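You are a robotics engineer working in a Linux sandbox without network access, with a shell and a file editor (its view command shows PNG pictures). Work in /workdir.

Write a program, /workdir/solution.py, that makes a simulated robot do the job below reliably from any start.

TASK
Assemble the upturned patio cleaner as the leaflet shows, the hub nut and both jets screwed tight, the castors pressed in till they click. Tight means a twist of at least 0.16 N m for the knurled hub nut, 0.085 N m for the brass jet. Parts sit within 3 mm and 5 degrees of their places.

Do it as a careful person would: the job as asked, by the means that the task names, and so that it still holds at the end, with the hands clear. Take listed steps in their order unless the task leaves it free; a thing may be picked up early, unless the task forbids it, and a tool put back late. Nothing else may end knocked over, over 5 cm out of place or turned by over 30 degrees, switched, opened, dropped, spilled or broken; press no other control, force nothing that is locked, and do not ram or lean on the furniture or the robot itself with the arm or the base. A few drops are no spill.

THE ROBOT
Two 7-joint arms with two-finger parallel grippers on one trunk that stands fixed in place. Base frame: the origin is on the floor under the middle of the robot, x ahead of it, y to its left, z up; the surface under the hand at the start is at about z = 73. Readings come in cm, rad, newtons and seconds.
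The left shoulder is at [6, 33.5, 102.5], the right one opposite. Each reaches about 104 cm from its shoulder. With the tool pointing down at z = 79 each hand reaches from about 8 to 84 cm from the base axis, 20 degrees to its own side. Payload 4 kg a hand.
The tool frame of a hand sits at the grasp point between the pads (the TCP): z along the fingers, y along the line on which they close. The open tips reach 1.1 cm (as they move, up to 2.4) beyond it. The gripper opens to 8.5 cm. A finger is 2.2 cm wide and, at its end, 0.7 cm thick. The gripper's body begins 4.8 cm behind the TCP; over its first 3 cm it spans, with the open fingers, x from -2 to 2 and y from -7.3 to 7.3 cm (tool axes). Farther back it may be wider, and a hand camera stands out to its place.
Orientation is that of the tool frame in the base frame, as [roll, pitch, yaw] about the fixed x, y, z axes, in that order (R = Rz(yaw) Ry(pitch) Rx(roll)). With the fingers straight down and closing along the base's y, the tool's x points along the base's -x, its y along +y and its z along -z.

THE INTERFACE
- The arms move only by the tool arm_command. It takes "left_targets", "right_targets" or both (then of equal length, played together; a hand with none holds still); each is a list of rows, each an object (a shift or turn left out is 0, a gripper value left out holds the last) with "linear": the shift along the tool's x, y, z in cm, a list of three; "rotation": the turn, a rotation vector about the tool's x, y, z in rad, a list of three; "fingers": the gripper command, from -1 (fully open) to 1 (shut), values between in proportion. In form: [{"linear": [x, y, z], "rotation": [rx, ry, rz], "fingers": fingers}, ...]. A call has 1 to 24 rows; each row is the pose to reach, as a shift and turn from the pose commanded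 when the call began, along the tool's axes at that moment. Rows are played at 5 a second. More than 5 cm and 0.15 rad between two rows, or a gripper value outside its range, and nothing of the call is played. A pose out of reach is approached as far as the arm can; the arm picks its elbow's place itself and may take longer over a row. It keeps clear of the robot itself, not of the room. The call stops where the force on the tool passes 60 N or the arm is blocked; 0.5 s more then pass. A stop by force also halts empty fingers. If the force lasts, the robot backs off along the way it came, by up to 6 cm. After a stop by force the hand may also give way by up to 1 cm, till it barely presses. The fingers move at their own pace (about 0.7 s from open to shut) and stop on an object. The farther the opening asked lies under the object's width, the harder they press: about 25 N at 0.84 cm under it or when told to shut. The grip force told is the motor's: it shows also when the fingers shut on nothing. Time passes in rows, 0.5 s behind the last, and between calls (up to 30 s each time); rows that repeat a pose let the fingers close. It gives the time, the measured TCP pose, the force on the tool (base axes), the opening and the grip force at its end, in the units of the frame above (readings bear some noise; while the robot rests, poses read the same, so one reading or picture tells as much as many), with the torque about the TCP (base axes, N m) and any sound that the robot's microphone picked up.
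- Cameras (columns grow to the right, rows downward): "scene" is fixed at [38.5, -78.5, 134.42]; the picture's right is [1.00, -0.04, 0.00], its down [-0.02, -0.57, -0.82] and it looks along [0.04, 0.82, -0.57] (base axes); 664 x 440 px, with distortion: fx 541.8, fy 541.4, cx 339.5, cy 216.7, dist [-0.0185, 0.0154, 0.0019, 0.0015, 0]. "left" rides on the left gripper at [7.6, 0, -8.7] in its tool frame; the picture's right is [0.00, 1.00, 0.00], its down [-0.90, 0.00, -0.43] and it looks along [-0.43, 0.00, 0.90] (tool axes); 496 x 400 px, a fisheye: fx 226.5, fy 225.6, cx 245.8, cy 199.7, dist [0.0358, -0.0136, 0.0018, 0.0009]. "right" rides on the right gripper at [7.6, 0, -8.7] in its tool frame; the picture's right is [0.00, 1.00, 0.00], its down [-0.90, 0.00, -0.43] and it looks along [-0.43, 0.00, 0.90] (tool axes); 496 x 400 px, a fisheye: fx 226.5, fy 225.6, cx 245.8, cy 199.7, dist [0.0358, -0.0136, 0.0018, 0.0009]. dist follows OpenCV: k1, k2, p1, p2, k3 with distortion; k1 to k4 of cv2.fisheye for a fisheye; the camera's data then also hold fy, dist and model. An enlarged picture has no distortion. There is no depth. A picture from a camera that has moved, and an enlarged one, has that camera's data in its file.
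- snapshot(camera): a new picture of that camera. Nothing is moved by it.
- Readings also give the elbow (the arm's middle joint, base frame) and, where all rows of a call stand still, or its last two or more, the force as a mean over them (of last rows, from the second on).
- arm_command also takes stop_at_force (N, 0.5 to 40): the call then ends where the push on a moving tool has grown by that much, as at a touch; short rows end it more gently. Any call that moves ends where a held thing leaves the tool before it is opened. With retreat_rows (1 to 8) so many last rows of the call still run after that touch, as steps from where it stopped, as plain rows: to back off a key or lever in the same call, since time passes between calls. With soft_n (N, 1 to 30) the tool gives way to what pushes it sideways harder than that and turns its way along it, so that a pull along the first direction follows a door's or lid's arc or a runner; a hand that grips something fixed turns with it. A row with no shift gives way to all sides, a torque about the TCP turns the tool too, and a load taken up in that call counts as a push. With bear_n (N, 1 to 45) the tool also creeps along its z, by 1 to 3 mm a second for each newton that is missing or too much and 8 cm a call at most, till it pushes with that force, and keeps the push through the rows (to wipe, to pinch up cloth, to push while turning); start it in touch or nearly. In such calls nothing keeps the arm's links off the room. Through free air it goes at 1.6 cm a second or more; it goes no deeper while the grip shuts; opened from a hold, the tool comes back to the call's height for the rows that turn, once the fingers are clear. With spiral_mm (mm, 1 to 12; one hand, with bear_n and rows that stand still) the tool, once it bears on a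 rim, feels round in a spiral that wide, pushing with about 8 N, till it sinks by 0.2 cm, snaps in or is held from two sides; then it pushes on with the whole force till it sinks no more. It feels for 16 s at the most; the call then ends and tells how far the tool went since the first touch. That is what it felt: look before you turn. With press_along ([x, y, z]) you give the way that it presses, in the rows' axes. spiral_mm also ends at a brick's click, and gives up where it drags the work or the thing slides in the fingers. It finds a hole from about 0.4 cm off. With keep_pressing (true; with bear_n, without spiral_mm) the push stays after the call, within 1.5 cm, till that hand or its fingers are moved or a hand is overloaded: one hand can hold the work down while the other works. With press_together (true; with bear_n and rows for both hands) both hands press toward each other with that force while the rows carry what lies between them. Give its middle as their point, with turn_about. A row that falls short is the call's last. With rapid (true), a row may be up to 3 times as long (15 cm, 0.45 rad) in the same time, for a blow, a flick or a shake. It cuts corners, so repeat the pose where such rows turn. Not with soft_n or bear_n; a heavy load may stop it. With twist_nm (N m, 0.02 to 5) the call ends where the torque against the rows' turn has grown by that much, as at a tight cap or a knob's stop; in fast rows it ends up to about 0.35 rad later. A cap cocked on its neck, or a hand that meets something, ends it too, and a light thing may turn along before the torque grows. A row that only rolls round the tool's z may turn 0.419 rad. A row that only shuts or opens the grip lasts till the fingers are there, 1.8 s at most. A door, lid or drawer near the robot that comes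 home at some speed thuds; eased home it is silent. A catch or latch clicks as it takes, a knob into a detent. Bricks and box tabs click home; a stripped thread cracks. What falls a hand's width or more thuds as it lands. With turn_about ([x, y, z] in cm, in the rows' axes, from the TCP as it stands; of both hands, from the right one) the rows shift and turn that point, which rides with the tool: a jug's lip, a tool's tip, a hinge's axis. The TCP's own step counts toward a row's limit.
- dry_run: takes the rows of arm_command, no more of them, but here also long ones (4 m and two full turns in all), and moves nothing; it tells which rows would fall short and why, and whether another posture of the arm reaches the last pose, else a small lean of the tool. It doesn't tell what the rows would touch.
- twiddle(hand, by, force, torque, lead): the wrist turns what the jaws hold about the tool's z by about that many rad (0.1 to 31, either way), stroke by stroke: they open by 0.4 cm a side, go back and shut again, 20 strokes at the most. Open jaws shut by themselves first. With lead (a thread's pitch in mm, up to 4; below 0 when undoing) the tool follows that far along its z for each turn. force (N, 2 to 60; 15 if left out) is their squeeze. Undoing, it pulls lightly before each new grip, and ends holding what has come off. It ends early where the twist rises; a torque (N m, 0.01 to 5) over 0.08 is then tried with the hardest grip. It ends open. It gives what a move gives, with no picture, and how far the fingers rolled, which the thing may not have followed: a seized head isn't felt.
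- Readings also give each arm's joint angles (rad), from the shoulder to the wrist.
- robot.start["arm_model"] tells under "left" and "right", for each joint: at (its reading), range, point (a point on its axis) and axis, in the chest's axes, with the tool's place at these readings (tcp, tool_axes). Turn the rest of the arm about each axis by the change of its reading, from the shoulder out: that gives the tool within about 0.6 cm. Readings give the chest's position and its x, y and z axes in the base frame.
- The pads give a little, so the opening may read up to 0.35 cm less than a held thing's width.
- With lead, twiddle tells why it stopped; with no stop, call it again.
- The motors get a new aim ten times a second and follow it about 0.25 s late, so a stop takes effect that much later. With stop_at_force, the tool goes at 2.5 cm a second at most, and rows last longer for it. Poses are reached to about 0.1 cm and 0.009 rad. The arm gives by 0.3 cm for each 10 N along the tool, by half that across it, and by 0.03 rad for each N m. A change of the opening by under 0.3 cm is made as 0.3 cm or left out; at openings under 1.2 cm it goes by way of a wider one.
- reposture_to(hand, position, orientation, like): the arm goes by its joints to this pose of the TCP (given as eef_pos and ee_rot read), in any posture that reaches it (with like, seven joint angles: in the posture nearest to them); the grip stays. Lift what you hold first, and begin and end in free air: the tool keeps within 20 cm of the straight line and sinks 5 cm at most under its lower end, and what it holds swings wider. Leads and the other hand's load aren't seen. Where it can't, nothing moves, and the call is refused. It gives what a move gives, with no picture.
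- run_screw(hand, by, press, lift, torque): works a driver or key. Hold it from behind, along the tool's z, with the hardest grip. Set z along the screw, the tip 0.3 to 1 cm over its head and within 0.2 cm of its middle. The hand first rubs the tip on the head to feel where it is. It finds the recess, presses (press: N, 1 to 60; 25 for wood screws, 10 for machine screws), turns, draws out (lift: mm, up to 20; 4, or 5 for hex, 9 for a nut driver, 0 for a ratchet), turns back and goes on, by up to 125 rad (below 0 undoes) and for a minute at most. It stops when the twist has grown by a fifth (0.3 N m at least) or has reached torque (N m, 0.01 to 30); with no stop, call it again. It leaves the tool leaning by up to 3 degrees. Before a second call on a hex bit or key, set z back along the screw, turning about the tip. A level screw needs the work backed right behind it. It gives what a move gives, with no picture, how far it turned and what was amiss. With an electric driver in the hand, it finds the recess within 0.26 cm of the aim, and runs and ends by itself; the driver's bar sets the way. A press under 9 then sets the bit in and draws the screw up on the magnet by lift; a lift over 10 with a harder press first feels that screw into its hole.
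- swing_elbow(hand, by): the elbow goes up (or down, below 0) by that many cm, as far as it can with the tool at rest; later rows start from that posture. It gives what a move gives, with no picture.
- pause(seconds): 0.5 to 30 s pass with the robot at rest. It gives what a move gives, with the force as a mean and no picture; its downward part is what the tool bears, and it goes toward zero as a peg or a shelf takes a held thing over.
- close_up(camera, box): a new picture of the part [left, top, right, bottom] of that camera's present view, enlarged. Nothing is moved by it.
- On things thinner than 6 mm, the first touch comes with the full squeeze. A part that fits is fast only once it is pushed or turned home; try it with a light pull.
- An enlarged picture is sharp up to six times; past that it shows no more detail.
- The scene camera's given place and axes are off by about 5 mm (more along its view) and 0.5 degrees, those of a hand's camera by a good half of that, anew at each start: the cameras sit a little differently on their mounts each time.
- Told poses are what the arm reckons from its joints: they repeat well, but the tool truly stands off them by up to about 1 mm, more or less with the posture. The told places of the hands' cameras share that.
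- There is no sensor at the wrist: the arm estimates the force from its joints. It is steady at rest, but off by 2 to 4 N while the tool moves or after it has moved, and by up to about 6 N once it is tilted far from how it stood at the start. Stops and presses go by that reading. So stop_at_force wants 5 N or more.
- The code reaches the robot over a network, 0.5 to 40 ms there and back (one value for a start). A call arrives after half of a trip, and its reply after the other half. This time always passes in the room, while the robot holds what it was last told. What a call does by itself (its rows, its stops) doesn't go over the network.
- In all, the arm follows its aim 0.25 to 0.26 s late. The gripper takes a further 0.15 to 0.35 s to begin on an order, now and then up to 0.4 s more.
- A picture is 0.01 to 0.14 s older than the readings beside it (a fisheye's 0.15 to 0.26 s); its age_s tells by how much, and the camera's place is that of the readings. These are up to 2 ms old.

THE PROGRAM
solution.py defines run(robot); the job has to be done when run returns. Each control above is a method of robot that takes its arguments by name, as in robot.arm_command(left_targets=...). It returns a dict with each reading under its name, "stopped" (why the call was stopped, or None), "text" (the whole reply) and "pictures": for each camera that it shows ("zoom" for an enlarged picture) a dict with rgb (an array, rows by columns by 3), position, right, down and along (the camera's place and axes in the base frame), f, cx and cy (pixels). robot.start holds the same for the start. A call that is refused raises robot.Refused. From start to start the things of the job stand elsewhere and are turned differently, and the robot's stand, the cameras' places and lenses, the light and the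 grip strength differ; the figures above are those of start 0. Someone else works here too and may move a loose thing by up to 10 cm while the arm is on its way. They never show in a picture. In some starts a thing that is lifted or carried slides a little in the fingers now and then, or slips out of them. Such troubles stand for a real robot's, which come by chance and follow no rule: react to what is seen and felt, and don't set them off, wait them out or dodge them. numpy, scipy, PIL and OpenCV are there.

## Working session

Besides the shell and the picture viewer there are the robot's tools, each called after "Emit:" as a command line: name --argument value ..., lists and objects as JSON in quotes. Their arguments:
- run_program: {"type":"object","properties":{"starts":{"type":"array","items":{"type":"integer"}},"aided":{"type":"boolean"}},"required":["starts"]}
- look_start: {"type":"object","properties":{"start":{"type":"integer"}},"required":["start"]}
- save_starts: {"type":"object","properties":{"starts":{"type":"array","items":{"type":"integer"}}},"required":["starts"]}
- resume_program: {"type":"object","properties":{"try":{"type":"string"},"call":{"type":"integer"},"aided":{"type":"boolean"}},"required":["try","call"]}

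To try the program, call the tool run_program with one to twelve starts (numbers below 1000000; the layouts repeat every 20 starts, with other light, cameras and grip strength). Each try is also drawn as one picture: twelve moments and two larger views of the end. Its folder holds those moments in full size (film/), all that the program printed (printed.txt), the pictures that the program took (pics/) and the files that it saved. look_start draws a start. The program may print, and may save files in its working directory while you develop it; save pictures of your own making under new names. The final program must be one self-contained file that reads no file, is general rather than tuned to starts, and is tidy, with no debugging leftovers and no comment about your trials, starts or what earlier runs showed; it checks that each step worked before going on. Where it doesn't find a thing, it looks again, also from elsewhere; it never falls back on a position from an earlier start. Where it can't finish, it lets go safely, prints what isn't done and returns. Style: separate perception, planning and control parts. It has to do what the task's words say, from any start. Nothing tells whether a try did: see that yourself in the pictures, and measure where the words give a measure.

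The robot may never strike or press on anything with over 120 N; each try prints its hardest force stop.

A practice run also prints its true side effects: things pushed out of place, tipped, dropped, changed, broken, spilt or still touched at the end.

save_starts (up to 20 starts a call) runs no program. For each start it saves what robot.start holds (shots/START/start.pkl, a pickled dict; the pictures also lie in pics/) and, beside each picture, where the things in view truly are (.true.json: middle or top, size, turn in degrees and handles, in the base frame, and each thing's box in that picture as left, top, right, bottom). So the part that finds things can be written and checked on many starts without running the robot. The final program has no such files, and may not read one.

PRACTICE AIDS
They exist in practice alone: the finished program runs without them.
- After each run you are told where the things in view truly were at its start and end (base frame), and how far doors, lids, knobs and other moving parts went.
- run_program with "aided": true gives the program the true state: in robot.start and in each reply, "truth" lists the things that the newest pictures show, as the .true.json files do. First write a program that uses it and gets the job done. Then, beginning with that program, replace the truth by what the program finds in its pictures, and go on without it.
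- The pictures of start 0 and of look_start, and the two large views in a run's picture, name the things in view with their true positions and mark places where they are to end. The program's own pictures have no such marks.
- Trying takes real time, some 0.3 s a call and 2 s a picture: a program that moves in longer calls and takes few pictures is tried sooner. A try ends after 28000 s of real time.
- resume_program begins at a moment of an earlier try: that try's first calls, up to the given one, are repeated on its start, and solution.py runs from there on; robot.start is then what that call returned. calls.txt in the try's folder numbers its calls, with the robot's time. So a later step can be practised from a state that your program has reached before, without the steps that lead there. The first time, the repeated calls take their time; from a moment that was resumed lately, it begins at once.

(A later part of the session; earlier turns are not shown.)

```bash
cd /workdir; wc -l src/* dev/*; cat src/i_task.py
```

```text
   129 src/a_geometry.py
   157 src/b_solids.py
   231 src/c_models.py
   236 src/d_vision.py
   444 src/e_perception.py
    66 src/f_kinematics.py
   442 src/g_planning.py
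   217 src/h_control.py
   532 src/i_task.py
    48 dev/base.py
    46 dev/builders.py
    44 dev/bundle.py
    21 dev/drop.py
    17 dev/e1.py
    18 dev/e2.py
     5 dev/e3.py
    13 dev/e4.py
     4 dev/e5.py
   127 dev/hooks.py
    47 dev/measure.py
     1 dev/model0.py
    23 dev/mounts3.pkl
    15 dev/off.py
    64 dev/x.py
  2947 total


# ======================================================================================
# The job
# ======================================================================================

SURVEY_HEIGHT = 98.0
STATIONS = {"left": [(35, 31), (59, 31), (59, 11), (35, 11)], "right": [(35, -28), (59, -28), (59, -9), (35, -9)]}
SURVEY_SHIFTS = [(0, 0), (-3, 4), (-1, -4)]
SETBACKS_ALLOWED = 6


class Job:
    def __init__(self, robot):
        self.link = Link(robot)
        self.arms = [Arm(self.link, side) for side in STATIONS]
        self.bench = Bench()
        self.done = set()
        self.seen = set()
        self.searched = set()
        self.lost = set()
        self.touched_up = set()
        self.clicks_before = {}
        self.surveys = 0
        self.stale = True
        self.errand = None

    # Getting about

    def park(self, arm):
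        if not arm.parked:
            self.cross(arm, pointing_down((32, arm.sign * 50, 104), math.pi))
            arm.parked = True

    def cross(self, arm, target):
        route = Planner(self.bench).route(arm, target)
        if route is None:
            raise Setback(f"the {arm.side} arm can't reach its pose", changed=False)
        arm.cross(*route, target)

    def lift(self, arm):
        """Rise until the hand and its load are above the deck and all on it."""
        arm.rise(TABLE + HOVER - apply(arm.pose, arm.bulk)[:, 2].min())

    def travel(self, arm, target):
        """Go to a pose over the table, with the other arm out of the way."""
        for other in self.arms:
            if other is not arm:
                self.lift(other)
                self.park(other)
        self.errand = arm, target
        if math.hypot(*difference(arm.pose, target)[:2]) < 1.5 and angle_between(arm.pose, target) < 0.2:
            arm.reach(target)
            return
        self.lift(arm)
        spare = max(0.0, TABLE + HOVER - apply(target, arm.bulk)[:, 2].min())
        self.cross(arm, raised(target, spare))
        if spare > 0.3:
            arm.reach(target)

    # Looking

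    def survey(self):
        """Look over the whole table, each time from other places."""
        offset = SURVEY_SHIFTS[self.surveys % len(SURVEY_SHIFTS)]
        self.surveys += 1
        wide, close = [], []
        for arm in sorted(self.arms, key=lambda arm: arm.parked):
            for station in STATIONS[arm.side]:
                below = np.r_[np.add(station, offset), TABLE]
                self.travel(arm, pointing_down((below[0] - EYE[0], below[1], SURVEY_HEIGHT), math.pi))
                if not arm.load:
                    arm.set_gap(OPEN)
                    if arm.mount_match < 0.88:
                        arm.calibrate()
                wide.append(arm.look(below, 18.5))
                close += [arm.look(below + corner, 9.0) for corner in grid((-6.5, 6.5), (-5.5, 5.5), [0.0])]
                for view in wide[-1:] + close[-4:] if arm.load else ():
                    view.paint(view.clear, apply(arm.pose, arm.load.bulk), 0, 0.4)
        missing = [seat.kind for step in STEPS for seat in step if seat not in self.bench.fitted]
        for arm in self.arms:
            if arm.load:
                missing.remove(arm.load.kind)
        self.searched.clear()
        if not self.bench.update(wide, close, {kind: missing.count(kind) for kind in missing}):
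            raise Setback("the deck isn't to be seen")
        self.stale = False

    def look_at_part(self, arm, part, afresh):
        """Bring a loose part's pose up to date from where the hand is; afresh, all its poses are weighed anew."""
        kind = part.kind
        view = arm.look(part.middle, kind.radius + 1.8)
        screens = [thing.screen for thing in self.bench.things if thing is not part and thing.away(part.middle) < 20]
        if in_sight(kind.shape.cloud[::20], part.pose, view, screens).mean() < 0.2:
            if afresh:
                raise Setback(f"the {kind.name} is hidden from the hand's camera", changed=False)
            return
        seen = settle(kind, part.pose, [view], screens, (0.2, 0.12, 0.07, 0.04, 0.025, 0.02))
        if afresh or seen.score < 0.6:
            tile = np.r_[part.middle[:2], self.bench.ground(part.middle)]
            poses = [*kind.rests, *kind.perches, *kind.falls]
            seen = likeliest(seen, *search(kind, poses, [view], [tile], 1.5, screens))
        tumbled = settle(kind, seen.pose, [view], screens, tumbled=True)
        if max(seen.score, tumbled.score) < 0.6:
            tumbled = likeliest(tumbled, find_tumbled(part, view, screens))
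        if tumbled.score > max(0.55, seen.score + 0.05):
            seen = self.bench.surfaced(tumbled, view)
        if seen.score < 0.45 or self.bench.is_seated(seen) and not self.bench.is_seated(part):
            self.bench.mirages.append(part)
            raise Setback(f"the {kind.name} isn't where it was seen")
        part.pose, part.score = seen.pose, seen.score

    def look_in_hand(self, arm):
        held = arm.held
        seen = find_held(held.kind, held.pose, arm.pose, arm.look(held.middle, min(held.kind.radius + 1.0, 6.0)))
        if seen.score < 0.35:
            raise Setback(f"the {held.kind.name} can't be made out in the fingers", changed=False)
        arm.load.grasp.tool = inverse(seen.pose) @ arm.pose

    def look_at_seat(self, arm, seat, covered=False):
        """Bring the deck's pose up to date, as this arm sees it at a seat, covered or not; gives the close picture."""
        bench = self.bench
        screens = [arm.held.screen] if arm.load else []
        if not bench.follow_deck(arm.look((bench.deck.pose + bench.home(seat))[:3, 3] / 2, 14.0), screens):
            raise Setback("the deck isn't where it was seen")
        view = arm.look(bench.home(seat)[:3, 3] + UP, 3.8)
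        screens.append((Shape(BOWL), bench.deck.pose))
        if seat in bench.fitted:
            screens.append(bench.part_on(seat).screen)
        place = bench.place(seat)[:3, 3]
        for reach in (0.3, 1.0):
            pose, score = find_near(bench.assembly(seat), bench.deck.pose, place, view, screens, reach)
            if score > 0.4:
                bench.deck.pose = shift(*apply(pose, place) - bench.home(seat)[:3, 3]) @ bench.deck.pose
                bench.vote_on_key(pose, view, screens)
                return view
            if covered:
                return view
        raise Setback(f"the {seat.kind.name}'s seat can't be made out")

    def inspect(self, arm, seat):
        """Look how the part stands on its seat, and note that; gives its height over its place."""
        bench = self.bench
        view = self.look_at_seat(arm, seat, covered=True)
        screens = [(Shape(BOWL, *bench.assembly(seat).solids), bench.deck.pose)]
        seen = find_seated(seat, bench.home(seat), heading(bench.fitted.pop(seat)[:3, 0]), view, screens)
        if seen.score < 0.4:
            raise Missing(f"the {seat.kind.name} isn't on its seat")
        stance = inverse(bench.home(seat)) @ seen.pose
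        if math.hypot(*stance[:2, 3]) > 0.35 or stance[2, 3] > seat.slack + 0.35 or lean(stance) > 0.15:
            bench.loose.append(seen)
            raise Setback(f"the {seat.kind.name} doesn't sit right", changed=False)
        yaw = 0.0 if seat.kind is BAR else heading(stance[:3, 0])
        bench.fitted[seat] = shift(z=np.clip(stance[2, 3], 0, seat.slack)) @ turn(z=yaw)
        self.seen.add(seat)
        return stance[2, 3]

    def visit(self, seat):
        """Go and inspect a seat."""
        over = self.bench.home(seat)[:3, 3] + (seat.kind.radius if seat.kind is CASTOR else 0.0) * UP + 6.0 * UP
        arm, _ = self.come_over(seat, [pointing_down(over, index * math.pi / 6) for index in range(12)], 4.0)
        arm.set_gap(4.0)
        self.inspect(arm, seat)

    def look_for_strays(self, seats):
        """Look whether a part stands on a seat unnoticed, if one is missing or was lost; tells whether so."""
        bench, kind = self.bench, seats[0].kind
        for seat in seats:
            if seat not in self.searched and (kind in self.lost or len(bench.loose_of(kind)) < len(seats)):
                self.searched.add(seat)
                self.seen.discard(seat)
                self.clicks_before.setdefault(seat, self.link.clicks)
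                bench.fitted[seat] = np.eye(4)
                bench.loose = [part for part in bench.loose if not bench.is_seated(part)]
                with contextlib.suppress(Missing):
                    self.visit(seat)
                    for part in sorted(bench.loose_of(kind), key=lambda part: -part.score)[len(seats) - 1:]:
                        bench.loose.remove(part)
                    return True
        self.lost.discard(kind)
        return False

    # Handling

    def choose(self, seats):
        """A loose part for one of these seats, and the goals of its next move."""
        parts = self.bench.loose_of(seats[0].kind)
        if not parts:
            raise Setback(f"no {seats[0].kind.name} is to be seen")
        goals = seat_goals(self.bench, seats)
        planners = [(Planner(self.bench, part, seats), part) for part in parts]
        options = [(planner.transfer(self.arms, part, goals), goals) for planner, part in planners]
        for planner, part in planners:
            if not any(move and move.cost < 4.5 for move, _ in options):
                options.append(planner.detour(self.arms, part, goals))
        if not any(move for move, _ in options):
            options = [(planner.free(self.arms, part), []) for planner, part in planners]
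        options = [(move, goals) for move, goals in options if move]
        if not options:
            raise Setback(f"there is no way to take the {seats[0].kind.name}")
        return min(options, key=lambda option: option[0].cost)

    def close_in(self, move, goals, seats):
        """Bring the hand to just over a part, looking and planning anew on the way; gives the move."""
        arm, part = move.arm, move.part
        sliding = isinstance(move, Slide)
        stages = [HOVER] if sliding else [HOVER, CLOSE_LOOK]
        heights = list(stages)
        for _ in range(6):
            aimed = part.pose @ move.grasp.tool
            self.travel(arm, raised(aimed, heights[0]))
            high = heights.pop(0) == HOVER
            arm.set_gap(OPEN if high else move.grasp.width + move.grasp.spare)
            if high and self.bench.deck.away(part.middle) < DECK_WALL + 3.0:
                self.bench.follow_deck(arm.look(self.bench.deck.middle, 14.0), [])
            self.look_at_part(arm, part, afresh=high)
            planner = Planner(self.bench, part, seats)
            move = planner.free([arm], part) if sliding else planner.transfer([arm], part, goals)
            if move is None:
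                raise Setback(f"the {part.kind.name} lies otherwise than planned for", changed=False)
            tool = part.pose @ move.grasp.tool
            if distance(tool, aimed) > 1.5 or angle_between(tool, aimed) > 0.2:
                heights = list(stages)
            if not heights:
                arm.set_gap(move.grasp.width + move.grasp.spare)
                arm.reach(raised(tool, 2.0))
                return move
        raise Setback(f"the {part.kind.name} doesn't look the same twice")

    def slide(self, move):
        """Draw a part along under a light press, or push it."""
        arm, part = move.arm, move.part
        tool = part.pose @ move.grasp.tool
        if not arm.touch_down(raised(tool, 0.05), 0.3, 6.0):
            raise Setback(f"a finger met something at the {part.kind.name}")
        if move.pressing:
            arm.bear(8.0, 24, way=move.stroke)
        else:
            arm.line(shift(*move.stroke) @ arm.pose, 0.2, touch=7.0)
            arm.line(raised(tool, 0.1), 0.5)
        part.pose = move.goal.pose
        self.lift(arm)

    def pick(self, move):
        """Take a part from just over it."""
        arm, part = move.arm, move.part
        tool = part.pose @ move.grasp.tool
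        if not arm.touch_down(tool, 0.4, 7.0):
            raise Setback(f"a finger met something at the {part.kind.name}")
        centred = arm.pose @ shift(y=(inverse(arm.pose) @ tool)[1, 3])
        grasp = dataclasses.replace(move.grasp, tool=inverse(part.pose) @ centred)
        arm.set_gap(0.0)
        if not -0.45 < arm.gap - grasp.width < 0.3:
            raise Setback(f"the fingers missed the {part.kind.name}")
        self.bench.loose.remove(part)
        arm.load = Load(part.kind, grasp, part.pose)
        self.lift(arm)

    def let_go(self, arm):
        """Open the fingers a little, and rise clear of the part."""
        arm.set_gap(arm.gap + 1.1)
        closing = arm.pose[:3, 1]
        arm.line(shift(*4.0 * unit(UP - closing * closing[2])) @ arm.pose, 2.0)

    def lay_down(self, arm, goals):
        """Put the held part on the table, in one of these poses if it can be."""
        kind, grasp = arm.load.kind, arm.load.grasp
        goal, cost = Planner(self.bench).placing(arm, grasp, goals)
        pose, tool = (goal.pose, grasp.swung()) if np.isfinite(cost) else (arm.load.origin, grasp.tool)
        start, *way = descent(pose, tool, grasp.hinge)
        self.travel(arm, start)
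        for waypoint in way:
            arm.reach(waypoint)
        if not arm.touch_down(raised(pose @ tool, -0.05), 0.2, 6.0) and distance(arm.pose, pose @ tool) > 1.0:
            raise Setback(f"something lies where the {kind.name} was to go")
        self.bench.loose.append(fallen(kind, pose))
        self.let_go(arm)

    def aim(self, arm, seats):
        """Carry the held part to just over a seat, looking at both on the way; gives the goal."""
        def best_goal():
            goal, cost = Planner(self.bench, seats=seats).placing(arm, arm.load.grasp, seat_goals(self.bench, seats))
            if not np.isfinite(cost):
                raise Setback(f"the {arm.load.kind.name} can't be fitted as it is held", changed=False)
            return goal

        goal, near = best_goal(), False
        for _ in range(6):
            seats = [goal.seat]
            aimed = goal.pose @ arm.load.grasp.tool
            self.travel(arm, raised(aimed, goal.seat.entry + 2.0 if near else TABLE + HOVER - goal.pose[2, 3]))
            self.look_in_hand(arm)
            self.look_at_seat(arm, goal.seat, covered=near)
            goal = best_goal()
            tool = goal.pose @ arm.load.grasp.tool
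            if near and distance(tool, aimed) < 0.4 and angle_between(tool, aimed) < 0.1:
                return goal
            near = distance(tool, aimed) < 1.5 and angle_between(tool, aimed) < 0.2
        raise Setback(f"the {arm.load.kind.name} can't be lined up with its seat", changed=False)

    def insert(self, arm, seats):
        """Set the held part on one of the seats, as far as it goes without fastening, and let go."""
        goal = self.aim(arm, seats)
        seat, home = goal.seat, goal.pose @ arm.load.grasp.tool

        def height():
            return arm.pose[2, 3] - home[2, 3] - seat.slack

        self.clicks_before[seat] = self.link.clicks
        self.seen.discard(seat)
        self.searched.add(seat)
        arm.reach(raised(home, seat.entry + 0.35), 1.0)
        arm.line(raised(home, seat.slack - 0.15), 0.1 if seat.twist else 0.25, touch=6.0)
        if not seat.twist:
            for spiral in (None, 4.0, 4.0, 4.0):
                if height() > 0.3:
                    arm.bear(9.0, 3 if spiral else 14, spiral)
            if height() > 0.3:
                raise Setback(f"the {seat.kind.name} doesn't go onto its seat", changed=False)
            if seat.kind is not CASTOR:
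                arm.bear(15.0, 8)
        self.bench.fitted[seat] = inverse(self.bench.home(seat)) @ arm.held.pose
        self.let_go(arm)
        return seat

    def come_over(self, seat, tools, gap, spare=0.0):
        """Bring a hand over a fitted part, above the cheapest of these tool poses; gives the arm and its index."""
        planner = Planner(self.bench, seats=[seat])
        costs = np.array([planner.costs(arm, tools, gap, spare) + arm.parked for arm in self.arms])
        if not np.isfinite(costs.min()):
            raise Setback(f"no hand can get at the {seat.kind.name}", changed=False)
        side, index = np.unravel_index(costs.argmin(), costs.shape)
        self.travel(self.arms[side], raised(tools[index], 5.0))
        return self.arms[side], index

    def screw(self, seat):
        """Screw a part down until its twist is reached."""
        bench, width = self.bench, seat.kind.grips[0].width
        height = (0.9 if seat.kind is JET else 0.4) + tip_depth(width)

        def tools():
            yaw = heading(bench.part_on(seat).pose[:3, 0])
            return [pointing_down(bench.home(seat)[:3, 3] + height * UP, yaw + side * math.pi / 3) for side in range(6)]

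        for _ in range(6):
            arm, _ = self.come_over(seat, tools(), width, 1.2)
            self.inspect(arm, seat)
            tool = min(tools(), key=lambda tool: angle_between(tool, arm.pose))
            arm.set_gap(width + 1.2)
            arm.reach(raised(tool, 2.5))
            for _ in range(3):
                arm.reach(frame(tool[:3, 3], arm.pose), 0.5, touch=8.0)
                tight = arm.twiddle(7.0, seat.twist) and arm.twiddle(1.0, seat.twist)
                arm.set_gap(width + 1.2)
                if tight:
                    break
            arm.rise(5.0)
            if self.inspect(arm, seat) < 0.22 and tight:
                return
        raise Setback(f"the {seat.kind.name} doesn't screw down", changed=False)

    def swivel(self, seat):
        """Turn a castor that stands in its socket, by its wheel's faces, till it trails as the leaflet shows."""
        bench, width = self.bench, 1.26

        def tool(yaw):
            pose = bench.part_on(seat).pose
            return pointing_down(pose[:3, 3] + (WHEEL[2, 3] + 0.7 + tip_depth(width)) * UP, heading(pose[:3, 0]) + yaw)

        def error():
            return wrap(trailing_yaw(bench.deck) - heading(bench.fitted[seat][:3, 0]))

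        for _ in range(3):
            if abs(error()) < 0.05:
                return
            arm, side = self.come_over(seat, [tool(0.0), tool(math.pi)], width + 1.2)
            self.inspect(arm, seat)
            start, sweep = tool(side * math.pi), error()
            room = arm.kinematics.limits[6] - arm.joints[6]
            sweep = np.clip(sweep, 0.15 - room[1], -0.15 - room[0])
            arm.set_gap(width + 1.2)
            arm.reach(raised(start, 1.5))
            arm.reach(start, 0.5, touch=8.0)
            arm.set_gap(width - 0.3)
            for _ in range(2):
                arm.line(arm.pose @ turn(z=-sweep / 2), touch=15.0)
            bench.fitted[seat] = bench.fitted[seat] @ turn(z=sweep)
            self.let_go(arm)
            self.inspect(arm, seat)

    def press(self, seat):
        """Press a castor's wheel with the shut fingers until it clicks."""
        def tool(yaw):
            top = apply(self.bench.part_on(seat).pose, (-0.6, 0, WHEEL[2, 3] + 1.5))
            return pointing_down(top + tip_depth(0.0) * UP, yaw)

        angles = np.arange(12) * math.pi / 6
        arm, index = self.come_over(seat, [raised(tool(yaw), 0.2) for yaw in angles], 0.0)
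        arm.set_gap(4.0)
        self.inspect(arm, seat)
        for force in (30.0, 37.0, 44.0):
            arm.set_gap(0.0)
            arm.reach(raised(tool(angles[index]), 0.6), 1.0)
            arm.line(raised(tool(angles[index]), -0.3), 0.15, touch=6.0)
            arm.bear(force, 16)
            arm.reach(raised(tool(angles[index]), 5.0), touch=None)
            arm.set_gap(4.0)
            if self.inspect(arm, seat) < 0.25 and self.link.clicks > self.clicks_before[seat]:
                return
        raise Setback("the castor doesn't click", changed=False)

    def centre_bar(self, seat):
        """Shut the fingers on the bar's tube where it should be, which takes up its play on the key."""
        bench = self.bench

        def tools():
            middle = bench.deck.pose @ seat.place
            return [pointing_down(apply(middle, (x, 0, 0.1 + tip_depth(1.0))), heading(middle[:3, 0]) + yaw)
                    for x in (-5.0, 5.0) for yaw in (0.0, math.pi)]

        for _ in range(2):
            if abs(bench.bar_play) < 0.025:
                return
            arm, index = self.come_over(seat, [raised(tool, 1.5) for tool in tools()], 3.2)
            arm.set_gap(3.2)
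            self.look_at_seat(arm, seat, covered=True)
            arm.reach(raised(tools()[index], 2.5))
            arm.reach(tools()[index], 0.5, touch=8.0)
            arm.set_gap(0.9)
            self.let_go(arm)
            self.lift(arm)
            self.look_at_seat(arm, seat, covered=True)

    # The steps

    def once(self, touch_up, seat):
        """Make one attempt at something that the job can do without."""
        if seat not in self.touched_up:
            self.touched_up.add(seat)
            touch_up(seat)

    def advance(self, step):
        """Do the next piece of work on one of the leaflet's steps."""
        started = [seat for seat in step if seat in self.bench.fitted and seat not in self.done]
        if not started:
            seats = [seat for seat in step if seat not in self.done]
            if self.look_for_strays(seats):
                return
            move, goals = self.choose(seats)
            move = self.close_in(move, goals, seats)
            if isinstance(move, Slide):
                self.slide(move)
                return
            self.pick(move)
            if move.goal.seat is None:
                self.lay_down(move.arm, goals)
                return
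            started = [self.insert(move.arm, seats)]
            self.inspect(move.arm, started[0])
        seat = started[0]
        if seat not in self.seen:
            self.visit(seat)
        if seat.twist:
            self.screw(seat)
            if seat.kind is JET and self.done.union([seat]).issuperset(step):
                self.once(self.centre_bar, STEPS[2][0])
        elif seat.kind is CASTOR:
            self.once(self.swivel, seat)
            self.press(seat)
        self.done.add(seat)
        print(f"Fitted: {seat.kind.name}")

    def raise_hands(self):
        """Let go of what a hand has no hold on, and rise clear of the table."""
        for arm in self.arms:
            if not arm.load and arm.pose[2, 3] < TABLE + HOVER and arm.gap > 0.5:
                arm.set_gap(arm.gap + 0.6)
            self.lift(arm)

    def empty_hands(self):
        for arm in self.arms:
            if arm.load:
                planner, part = Planner(self.bench), Thing(arm.load.kind, arm.load.origin)
                goals = [Goal(pose, cost=2.0 * rank) for rank, poses in enumerate(resting_poses(part))
                         for places in planner.free_places(part.kind, poses, part.middle) for pose in places]
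                self.lay_down(arm, goals or [Goal(part.pose)])

    def work(self):
        """Take the steps in their order, recovering from setbacks while there is hope."""
        upset = False
        for step in STEPS:
            setbacks = 0
            for _ in range(8 * len(step) + SETBACKS_ALLOWED):
                if self.done.issuperset(step) or setbacks > SETBACKS_ALLOWED:
                    break
                try:
                    if upset:
                        self.raise_hands()
                    if self.stale:
                        self.survey()
                    self.empty_hands()
                    upset, self.errand = False, None
                    self.advance(step)
                except Setback as setback:
                    print(f"Setback: {setback}")
                    if self.errand:
                        self.errand[0].mishaps.append(self.errand[1])
                    setbacks, upset = setbacks + 1, True
                    self.stale |= setback.changed
                    if isinstance(setback, Slip):
                        self.lost.add(step[0].kind)
            if not self.done.issuperset(step):
                return

    def finish(self):
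        """Leave the hands empty and clear, and tell what isn't done."""
        for tidy in (self.raise_hands, self.empty_hands, self.raise_hands,
                     *(functools.partial(self.park, arm) for arm in self.arms)):
            try:
                tidy()
            except Setback as setback:
                print(f"Setback: {setback}")
        missing = [seat.kind.name for step in STEPS for seat in step if seat not in self.done]
        print(f"Not done: {', '.join(missing)}" if missing else "The patio cleaner is assembled.")


def run(robot):
    job = Job(robot)
    try:
        job.work()
    finally:
        job.finish()
```

```bash
cd /workdir; cat src/g_planning.py
```

```text
HOVER = 9.5
CLOSE_LOOK = 3.0
PAD_CLEARANCE = 0.09
WRIST = 31.0
DEAD_END = 12.0
SLIDE_LENGTHS = (0.5, 0.8, 1.2, 1.8, 3.2)
EYE = (7.6, 0.0, -8.7)
LEANING_TILTS = (0.0, -0.25, 0.25, -0.5, 0.5)
HINGE_TILT = 0.6
TURNING_TILTS = (0.0, -0.3, 0.3, -0.61, 0.61, -0.785, 0.785, -0.96, 0.96)


@dataclasses.dataclass(eq=False)
class Goal:
    """A pose to leave a part in: on a seat, or on the table if there is none."""

    pose: np.ndarray
    seat: Seat = None
    cost: float = 0.0


@dataclasses.dataclass(eq=False)
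class Grasp:
    """The tool's pose in a part's frame, the part's width there, and how much wider the fingers open.

    A part with a hinge, a frame in its own, swings on the pads about that frame's y till it is the other way up.
    """

    tool: np.ndarray
    width: float
    cost: float = 0.0
    spare: float = 1.4
    hinge: np.ndarray = None

    def swung(self, share=1.0):
        """The tool's pose in the part's frame after this share of the swing."""
        if self.hinge is None:
            return self.tool
        return self.hinge @ turn(y=share * (HINGE_TILT - math.pi)) @ inverse(self.hinge) @ self.tool


@dataclasses.dataclass(eq=False)
class Move:
    arm: object
    part: Thing
    grasp: Grasp
    goal: Goal
    cost: float


@dataclasses.dataclass(eq=False)
class Slide(Move):
    """A move in which the shut fingers go a level stroke, pressing on the part's top or else pushing its side."""

    stroke: np.ndarray
    pressing: bool


def trailing_yaw(deck):
    """The castors' yaw in the deck's frame: along the bar, wheels to the right as in the leaflet."""
    return 0.0 if deck.pose[1, 0] > 0 else math.pi


def seat_goals(bench, seats):
    goals = []
    for seat in seats:
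        for index, yaw in enumerate(yaws(2 if seat.kind is BAR else 24)):
            pose = bench.home(seat) @ turn(z=trailing_yaw(bench.deck)) @ yaw
            goals.append(Goal(pose, seat, 0.3 if seat.kind is CASTOR and index else 0.0))
    return goals


def deepest(axes, offsets, width, floors):
    """For pads shifted across the tool by each offset: how far their tips may reach along it.

    axes is the tool's frame in the part's; floors lists poses of the part, each with a height to stay above.
    """
    depths = np.full(len(offsets), np.inf)
    for pose, floor in floors:
        across, closing, along, height = (pose @ axes)[2]
        room = height + across * offsets - abs(across) * PAD_HALF_WIDTH - abs(closing) * (width / 2 + 1.0) - floor
        depths = np.minimum(depths, room / max(-along, 0.01))
    return depths


def pad_place(grip, axes, floors):
    """Where across and along the fingers the pads cover most of a grip's faces, and how well."""
    offsets = span(-1.0, 1.0, 0.05)
    places = np.c_[offsets, 0 * offsets, np.minimum(deepest(axes, offsets, grip.width, floors), 1.6)]
    half_x, half_z = grip.patch
    faces = apply(inverse(axes) @ grip.place, grid(np.linspace(-half_x, half_x, 5), [0.0],
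                                                   np.linspace(-half_z, half_z, 5)))
    inside = np.minimum(PAD_HALF_WIDTH - abs(faces[:, 0] - places[:, :1]), places[:, 2:] - faces[:, 2])
    cover = np.clip(inside + 0.1, 0, 0.7).mean(1) / 0.7 - 0.03 * abs(offsets)
    return places[cover.argmax()], cover.max()


def firm_grasps(part, goal, floors):
    """The ways to hold a part by its kind's grips, as it lies and in the goal's attitude."""
    turning = likeness(part.pose, goal) < 0.9
    for grip, side in itertools.product(part.kind.grips, (1, -1)):
        across = side * (part.pose @ grip.place)[:3, 1]
        if max(abs(across[2]), abs((goal @ grip.place)[2, 1])) > (0.4 if len(part.kind.grips) == 1 else 0.15):
            continue
        down = unit(across * across[2] - UP)
        upright = frame(apply(part.pose, grip.place[:3, 3]), np.c_[np.cross(across, down), across, down])
        for tilt in TURNING_TILTS if turning else LEANING_TILTS:
            axes = inverse(part.pose) @ upright @ turn(y=tilt)
            if (goal @ axes)[2, 2] < -0.5:
                place, cover = pad_place(grip, axes, floors)
                if cover > 0.15:
                    yield Grasp(axes @ shift(*place) @ shift(z=-tip_depth(grip.width)), grip.width,
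                                2 * (1 - cover) + 2 * (not turning) * tilt ** 2)


def makeshift_grasps(part, goal, floors):
    """The ways to pinch a part between any two opposite spots, good for carrying it to a better place."""
    cloud = part.kind.shape.cloud
    cloud = cloud[::len(cloud) // 2500 + 1]
    for yaw, tilt in itertools.product(np.arange(12) * math.pi / 12, (0.0, -0.3, 0.3, -0.6, 0.6)):
        axes = inverse(part.pose) @ pointing_down(part.middle, yaw) @ turn(y=tilt)
        if (goal @ axes)[2, 2] > -0.5:
            continue
        x, y, z = apply(inverse(axes), cloud).T
        offsets = span(max(x.min(), -4.2), min(x.max(), 4.2), max(0.3, np.ptp(x) / 20))
        for offset, depth in zip(offsets, np.minimum(deepest(axes, offsets, 3.0, floors), z.min() + 3.3)):
            inside = np.minimum(PAD_HALF_WIDTH - abs(x - offset), depth - z)
            between = np.flatnonzero(inside > -0.25)
            if len(between) < 10:
                continue
            low, high = y[between].min(), y[between].max()
            touches = [between[abs(y[between] - side) < 0.05] for side in (low, high)]
            hold = min(np.percentile(inside[touch], 60) for touch in touches)
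            skew = math.dist(*((x[touch].mean(), z[touch].mean()) for touch in touches)) / (high - low + 0.01)
            if hold > 0.3 and skew < 0.3 and 0.7 < high - low < 6.2:
                tool = axes @ shift(offset, (low + high) / 2, depth - tip_depth(high - low))
                cost = 0.8 + 2 * max(0.7 - hold, 0) + 3 * skew + 0.1 * abs(offset) + tilt ** 2
                yield from (Grasp(tool @ side, high - low, cost) for side in yaws(2))


def hinged_grasps(floors):
    """The ways to hold an upturned bar by one boss, with the hand leaning away from the rest of it."""
    for grip, side in itertools.product(BOSS_GRIPS, yaws(2)):
        axes = grip.place @ turn(y=-HINGE_TILT) @ side
        place, cover = pad_place(grip, axes, floors)
        if cover > 0.15:
            yield Grasp(axes @ shift(*place) @ shift(z=-tip_depth(grip.width)), grip.width, 1 - cover, hinge=grip.place)


def presses(part):
    """The ways to set the shut fingers on a part's top, as grasps of no width."""
    cloud = apply(part.pose, part.kind.shape.cloud)
    top = cloud[cloud[:, 2] > cloud[:, 2].max() - 0.12]
    for spot in top[np.unique(np.round(top[:, :2] / 0.7), axis=0, return_index=True)[1]][:24]:
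        for yaw, offset in itertools.product(np.arange(16) * math.pi / 8, (0.0, -0.8, 0.8)):
            tool = pointing_down(spot + tip_depth(0.0) * UP, yaw) @ shift(offset)
            cost = 0.3 * abs(offset) + min(0.3 * part.away(tool[:3, 3]), 1.0)
            yield Grasp(inverse(part.pose) @ tool, 0.0, cost, spare=0.0)


def pushes(part, ground, ahead, run_up):
    """The ways to set the shut fingers down behind a part, leaning back to reach under what is over it."""
    cloud = apply(part.pose, part.kind.shape.cloud) - part.middle
    for tilt, side in itertools.product((0.0, 0.3, 0.45), yaws(2)):
        tool = pointing_down((*part.middle[:2], ground), heading(ahead)) @ turn(y=-tilt) @ side
        tips = grid((-PAD_HALF_WIDTH, PAD_HALF_WIDTH), [0.0], [tip_depth(0.0)]) @ tool[:3, :3].T
        step = ((cloud @ ahead).min() - run_up - (tips @ ahead).max()) * ahead + (0.2 - tips[:, 2].min()) * UP
        yield Grasp(inverse(part.pose) @ shift(*step) @ tool, 0.0, 1.0 + tilt, spare=0.0)


def grasps(part, ground, goal):
    """The ways to hold a part that keep the pads clear where it lies and at the goal."""
    floors = [(part.pose, ground + PAD_CLEARANCE), (goal.pose, TABLE + PAD_CLEARANCE)]
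    if goal.seat:
        return list(firm_grasps(part, goal.pose, [*floors, (np.eye(4), part.kind.keep_off)]))
    if part.kind is BAR and likeness(part.pose, goal.pose) < -0.5:
        return list(hinged_grasps(floors[:1]))
    return [*firm_grasps(part, goal.pose, floors), *makeshift_grasps(part, goal.pose, floors)]


def tipped(kind, pose, angle):
    """A part's pose on the table after it is tipped toward its nearest rest by up to this angle."""
    rest = max(kind.rests, key=lambda rest: likeness(rest, pose))
    spin = rotation_vector(swing(pose[:3, :3] @ rest[2, :3], UP))
    middle = shift(*apply(pose, kind.middle))
    pose = middle @ turn(*unit(spin) * min(angle, np.linalg.norm(spin))) @ inverse(middle) @ pose
    return raised(pose, TABLE - Thing(kind, pose).bottom)


def fallen(kind, pose):
    """The part as it will lie when it is let go in this pose."""
    nearly = 0.5 < max(likeness(rest, pose) for rest in kind.rests) < 0.98
    return Thing(kind, tipped(kind, pose, math.pi) if nearly else pose)


def descent(pose, tool, hinge):
    """The tool's poses on the way down to a part's pose on the table.

    A hanging bar is lowered in an arc about its far end, which is drawn along a little so that it can't jam.
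    """
    if hinge is None:
        return [raised(pose @ tool, height) for height in (HOVER, 1.5)]
    pivot = shift(*(pose @ hinge)[:3, 3])
    along = unit((pose - pivot)[:3, 3] * (1, 1, 0))
    return [shift(*BAR_SWING * (1.2 * (1 - math.cos(angle)) * along + 0.97 * math.sin(angle) * UP)) @ pivot
            @ turn(*min(angle, 1.3) * np.cross(along, UP)) @ inverse(pivot) @ pose @ tool
            for angle in span(0.09, QUARTER, 0.25)[::-1]]


def resting_poses(part):
    """The poses to lay a part down in: usual ones or half way there, or tipped that way, or else as it lies."""
    kind = part.kind
    best = max(likeness(rest, part.pose) for rest in kind.rests)
    poses = [rest for rest in kind.rests if likeness(rest, part.pose) > best - 1e-6]
    if best < -0.5 and kind is not BAR:
        poses = [fall for fall in kind.falls if abs(likeness(fall, part.pose)) < 0.3]
    if poses:
        yield all_round(poses[0], 12)
    for angle in (0.7, 0.0) if best < 0.9 else ():
        yield all_round(shift(*-part.middle[:2], -TABLE) @ tipped(kind, part.pose, angle), 12)


class Relief:
    """Heights over the table of what a hand has to keep off."""

    def __init__(self, things, clutter, spared=()):
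        self.points = np.vstack([np.zeros((0, 3)), *(apply(thing.pose, thing.kind.shape.cloud) for thing in things)])
        heights = np.zeros(MAP_SIZE, np.float32)
        np.maximum.at(heights, map_cells(self.points), (self.points[:, 2] - TABLE).astype(np.float32))
        self.everything = cv2.dilate(np.maximum(heights, clutter), disc(1.0 / MAP_CELL))
        for point, radius in spared:
            cv2.circle(heights, tuple(int(cell) for cell in map_cells(point))[::-1], round(radius / MAP_CELL), 0.0, -1)
        self.tight = cv2.dilate(heights, disc(0.2 / MAP_CELL))
        self.roomy = cv2.dilate(heights, disc(0.8 / MAP_CELL))
        self.clutter = cv2.dilate(clutter, disc(0.4 / MAP_CELL))

    def undersides(self):
        """How far down things reach toward the table or the deck's floor; zero where there are none."""
        points = self.points[self.points[:, 2] > TABLE + DECK_FLOOR + 0.1]
        heights = np.full(MAP_SIZE, 99.0, np.float32)
        np.minimum.at(heights, map_cells(points), (points[:, 2] - TABLE).astype(np.float32))
        heights = cv2.erode(heights, disc(0.2 / MAP_CELL))
        return heights * (heights < 99.0)

    def covers(self, part):
        """Whether something hangs over a part, so that it can't be lifted."""
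        points = apply(part.pose, part.kind.shape.cloud)
        return self.undersides[map_cells(points)].max() > points[:, 2].max() - TABLE - 0.1

    def cost(self, points, ducking=False):
        """Infinite if these points are in or, unless ducking, under something, else more the less room they have."""
        cells, heights = map_cells(points), points[:, 2] - TABLE
        if ducking:
            heights = np.where(heights < self.undersides[cells] - 0.2, np.inf, heights)
        tight, roomy, clutter = ((layer[cells] - heights).max() for layer in (self.tight, self.roomy, self.clutter))
        return math.inf if tight > -0.02 else 1.5 * min(max(roomy, 0), 1) + 2.0 * min(max(clutter, 0), 4)

    def room(self):
        """The level distances from all that stands higher than the deck's floor."""
        free = np.maximum(self.tight, self.clutter) < DECK_FLOOR + 0.1
        return cv2.distanceTransform(free.astype(np.uint8), cv2.DIST_L2, 5) * MAP_CELL

    def blocking(self, starts, ends):
        """How far something stands up into each of these lines of sight."""
        points = starts + span(0.05, 0.6, 0.025)[:, None, None] * (ends - starts)
        return np.clip((self.tight[map_cells(points)] + TABLE - points[..., 2]).max(0), 0, 2)

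    def headroom(self, points):
        return (points[..., 2] - TABLE - self.everything[map_cells(points)]).min()


def spread(poses, points):
    """The points as carried by each of the poses."""
    return points @ poses[:, :3, :3].transpose(0, 2, 1) + poses[:, None, :3, 3]


def in_line(tools, pose):
    """Which of the tool poses lie about straight above or below this one."""
    cosines = ((tools[:, :3, :3] * pose[:3, :3]).sum((1, 2)) - 1) / 2
    return (np.hypot(*(tools[:, :2, 3] - pose[:2, 3]).T) < 1.5) & (cosines > math.cos(0.14))


class Planner:
    """Chooses arms, grasps and ways for one state of the bench."""

    def __init__(self, bench, without=None, seats=()):
        self.bench = bench
        self.relief = Relief([thing for thing in bench.things if thing is not without], bench.clutter,
                             [(bench.home(seat)[:3, 3], 1.3 if seat.kind is JET else 2.35) for seat in seats])
        self.placings = {}

    def costs(self, arm, tools, widths, spare=0.0):
        """The cost of coming straight down to each of these tool poses; infinite where that can't be done."""
        tools = np.array(tools)
        costs = np.array([self.relief.cost(apply(tool, hand_points(round(width, 1), round(width + spare, 1))))
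                          for tool, width in zip(tools, np.broadcast_to(widths, len(tools)))])
        wrists = tools[:, :3, 3] - WRIST * tools[:, :3, 2]
        costs[(wrists[:, 0] < 18) | (arm.sign * wrists[:, 1] < -36)] = np.inf
        free = np.flatnonzero(np.isfinite(costs))
        if len(free):
            above = shift(z=HOVER) @ tools[free]
            joints, margin = arm.kinematics.solve(above)
            margin = np.minimum(margin, arm.kinematics.solve(tools[free], joints)[1])
            eyes, tips = spread(tools[free], np.array([EYE, (0.0, 0.0, 1.8)])).swapaxes(0, 1)
            steepness = np.arccos(unit(eyes + HOVER * UP - tools[free, :3, 3])[:, 2])
            mishaps = sum(in_line(tools[free], pose) for pose in arm.mishaps)
            costs[free] += (np.where(margin < 0.12, np.inf, 3 * np.maximum(0.5 - margin, 0))
                            + 0.5 * (1 + tools[free, 2, 2]) + 0.6 * np.maximum(steepness - 0.6, 0)
                            + 0.04 * abs(joints - arm.joints).sum(1) - 0.5 * in_line(tools[free], arm.pose)
                            + 0.01 * np.maximum(-arm.sign * wrists[free, 1], 0) + 1.0 * mishaps
                            + self.relief.blocking(tips, eyes + CLOSE_LOOK * UP))
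        return costs

    def arc_costs(self, arm, ways):
        """The cost of following each of these rows of tool poses."""
        joints, margin = None, np.inf
        for poses in ways.swapaxes(0, 1):
            joints, reached = arm.kinematics.solve(poses, joints)
            margin = np.minimum(margin, reached)
        headroom = np.array([self.relief.headroom(spread(way[:-1], hand_points(2.0))) for way in ways])
        return np.where((margin > 0.15) & (headroom > 0.5), 3 * np.maximum(0.5 - margin, 0), np.inf)

    def placing(self, arm, grasp, goals):
        """The best goal for a part held in this grasp, and its cost."""
        tool = grasp.swung()
        key = (arm.side, (tool.round(2) + 0.0).tobytes(), id(goals))
        if key not in self.placings:
            tools = [raised(goal.pose @ tool, goal.seat.slack if goal.seat else 0.0) for goal in goals]
            costs = self.costs(arm, tools, grasp.width, 1.0) + [goal.cost for goal in goals]
            if grasp.hinge is not None:
                costs += self.arc_costs(arm, np.array([descent(goal.pose, tool, grasp.hinge) for goal in goals]))
            self.placings[key] = (goals[costs.argmin()], costs.min(), goals)
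        return self.placings[key][:2]

    def transfer(self, arms, part, goals):
        """The cheapest way to take a part to one of the goals in one go, or None."""
        if self.relief.covers(part):
            return None
        ground = part.bottom + 0.15 if self.bench.is_aloft(part) else self.bench.ground(part.middle)
        for height in (0.0, 0.5):
            move = self.cheapest(arms, part, grasps(part, ground + height, goals[0]), goals)
            if move:
                return move
        return None

    def cheapest(self, arms, part, options, goals):
        """The cheapest move with one of these grasps, or None."""
        moves = []
        for arm, (spare, extra) in itertools.product(arms if options else (), ((1.4, 0.0), (0.7, 0.7))):
            if any(move.cost < 1.5 + extra for move in moves if move.arm is arm):
                continue
            costs = self.costs(arm, [part.pose @ grasp.tool for grasp in options],
                               [grasp.width for grasp in options], spare)
            costs += [grasp.cost + extra + 0.2 * arm.parked for grasp in options]
            for index in np.argsort(costs)[:6]:
                if np.isfinite(costs[index]):
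                    goal, cost = self.placing(arm, options[index], goals)
                    grasp = dataclasses.replace(options[index], spare=spare)
                    moves.append(Move(arm, part, grasp, goal, costs[index] + cost))
        return min((move for move in moves if np.isfinite(move.cost)), key=lambda move: move.cost, default=None)

    def free_places(self, kind, poses, near):
        """Rounds of places on the table for a part, one in each of these poses, the roomiest and nearest first."""
        room = cv2.distanceTransform((self.relief.everything == 0).astype(np.uint8), cv2.DIST_L2, 5) * MAP_CELL
        spots = grid(span(26, 64, 1.0), span(-32, 36, 1.0), [TABLE])
        outline = kind.shape.cloud[::len(kind.shape.cloud) // 150]
        rooms = np.array([room[map_cells(spots[:, None] + apply(pose, outline))].min(1) for pose in poses])
        worths = np.where(rooms > 0.5, np.minimum(rooms, 4.0) - 0.05 * np.linalg.norm(spots - near, axis=1), -np.inf)
        for _ in range(5):
            best = spots[worths.argmax(1)]
            yield [shift(*spot) @ pose for spot, pose, worth in zip(best, poses, worths.max(1)) if worth > -np.inf]
            worths[np.linalg.norm(spots - best[:, None], axis=2) < 10] = -np.inf

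    def detour(self, arms, part, goals):
        """The cheapest way to put a part where it can better be taken to the goals from, with its choice of stops."""
        for poses in () if self.relief.covers(part) else resting_poses(part):
            stops, move = [], None
            for places in self.free_places(part.kind, poses, part.middle):
                onward = [self.transfer(arms, fallen(part.kind, pose), goals) for pose in places]
                stops = stops + [Goal(pose, cost=move.cost if move else DEAD_END) for pose, move in zip(places, onward)]
                move = self.transfer(arms, part, stops) if stops else None
                if move and move.cost < 8.0:
                    break
            if move:
                return move, stops
        return None, []

    def slides(self, arm, part, options, ways, run_up):
        """The ways to slide a part from the best of these fingertip poses, by pressing if there is no run-up."""
        fingers = hand_points(0.0)
        options = sorted(options, key=lambda grasp: grasp.cost + self.relief.cost(apply(part.pose @ grasp.tool, fingers)))
        tools = [part.pose @ grasp.tool for grasp in options[:60]]
        costs = self.costs(arm, tools, 0.0) + [grasp.cost for grasp in options[:60]]
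        for index, way in itertools.product(np.argsort(costs)[:8], ways):
            stroke = way + run_up * unit(way)
            sweep = (self.relief.cost(apply(shift(*share * stroke) @ tools[index], fingers), ducking=run_up > 0)
                     for share in (0.25, 0.5, 0.75, 1.0))
            cost = costs[index] + 0.2 * sum(sweep) if np.isfinite(costs[index]) else np.inf
            yield Slide(arm, part, options[index], Goal(shift(*way) @ part.pose), cost, stroke, run_up == 0)

    def free(self, arms, part):
        """The best way to slide a part that can't be taken toward the open, or None."""
        cloud = apply(part.pose, part.kind.shape.cloud[::len(part.kind.shape.cloud) // 150])

        def gain(way):
            rooms = self.relief.room[map_cells(cloud + np.multiply.outer((0.0, 0.5, 1.0), way[None]))]
            return np.where(rooms > 0, np.sqrt(rooms), -4.0).mean(1) @ (-3, 1, 2)

        rays = [[way for way in np.outer(SLIDE_LENGTHS, level(index * math.pi / 8)) if gain(way) > 0.3]
                for index in range(16)]
        moves = []
        for arm in arms:
            moves += self.slides(arm, part, list(presses(part)), sum(rays, []), 0.0)
            for ways, run_up in itertools.product(filter(None, rays), (0.4, 1.2)):
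                moves += self.slides(arm, part, pushes(part, self.bench.ground(part.middle), unit(ways[0]), run_up),
                                     ways, run_up)
        for move in moves:
            move.cost -= 2 * gain((move.goal.pose - part.pose)[:3, 3])
        return min((move for move in moves if np.isfinite(move.cost)), key=lambda move: move.cost, default=None)

    def route(self, arm, target):
        """How far to rise before crossing to a pose, and the postures to cross through; None if out of reach."""
        points, best = arm.bulk, None
        for height in (0.0, 12.0, 17.0, 22.0, 28.0):
            rises = [max(0.0, TABLE + height - apply(pose, points)[:, 2].min()) for pose in (arm.pose, target)]
            start, start_margin = arm.kinematics.solve([raised(arm.pose, rises[0])], arm.joints)
            end, end_margin = arm.kinematics.solve([raised(target, rises[1])])
            if start_margin[0] < -0.3 or end_margin[0] < 0:
                continue
            way = arm.kinematics.forward(np.linspace(start[0], end[0], 30))[0]
            headroom = self.relief.headroom(spread(way, points))
            ends = min(self.relief.headroom(apply(pose, points)) for pose in (arm.pose, target))
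            if best is None or headroom > best[0] + 0.5:
                steps = max(1, math.ceil((abs(end - start)[0] / (0.7, 0.7, 0.7, 0.7, 0.7, 0.7, 1.7)).max()))
                best = headroom, rises, np.linspace(start[0], end[0], steps + 1)[1:]
            if headroom > min(2.0, ends - 0.3):
                break
        return best and best[1:]
```

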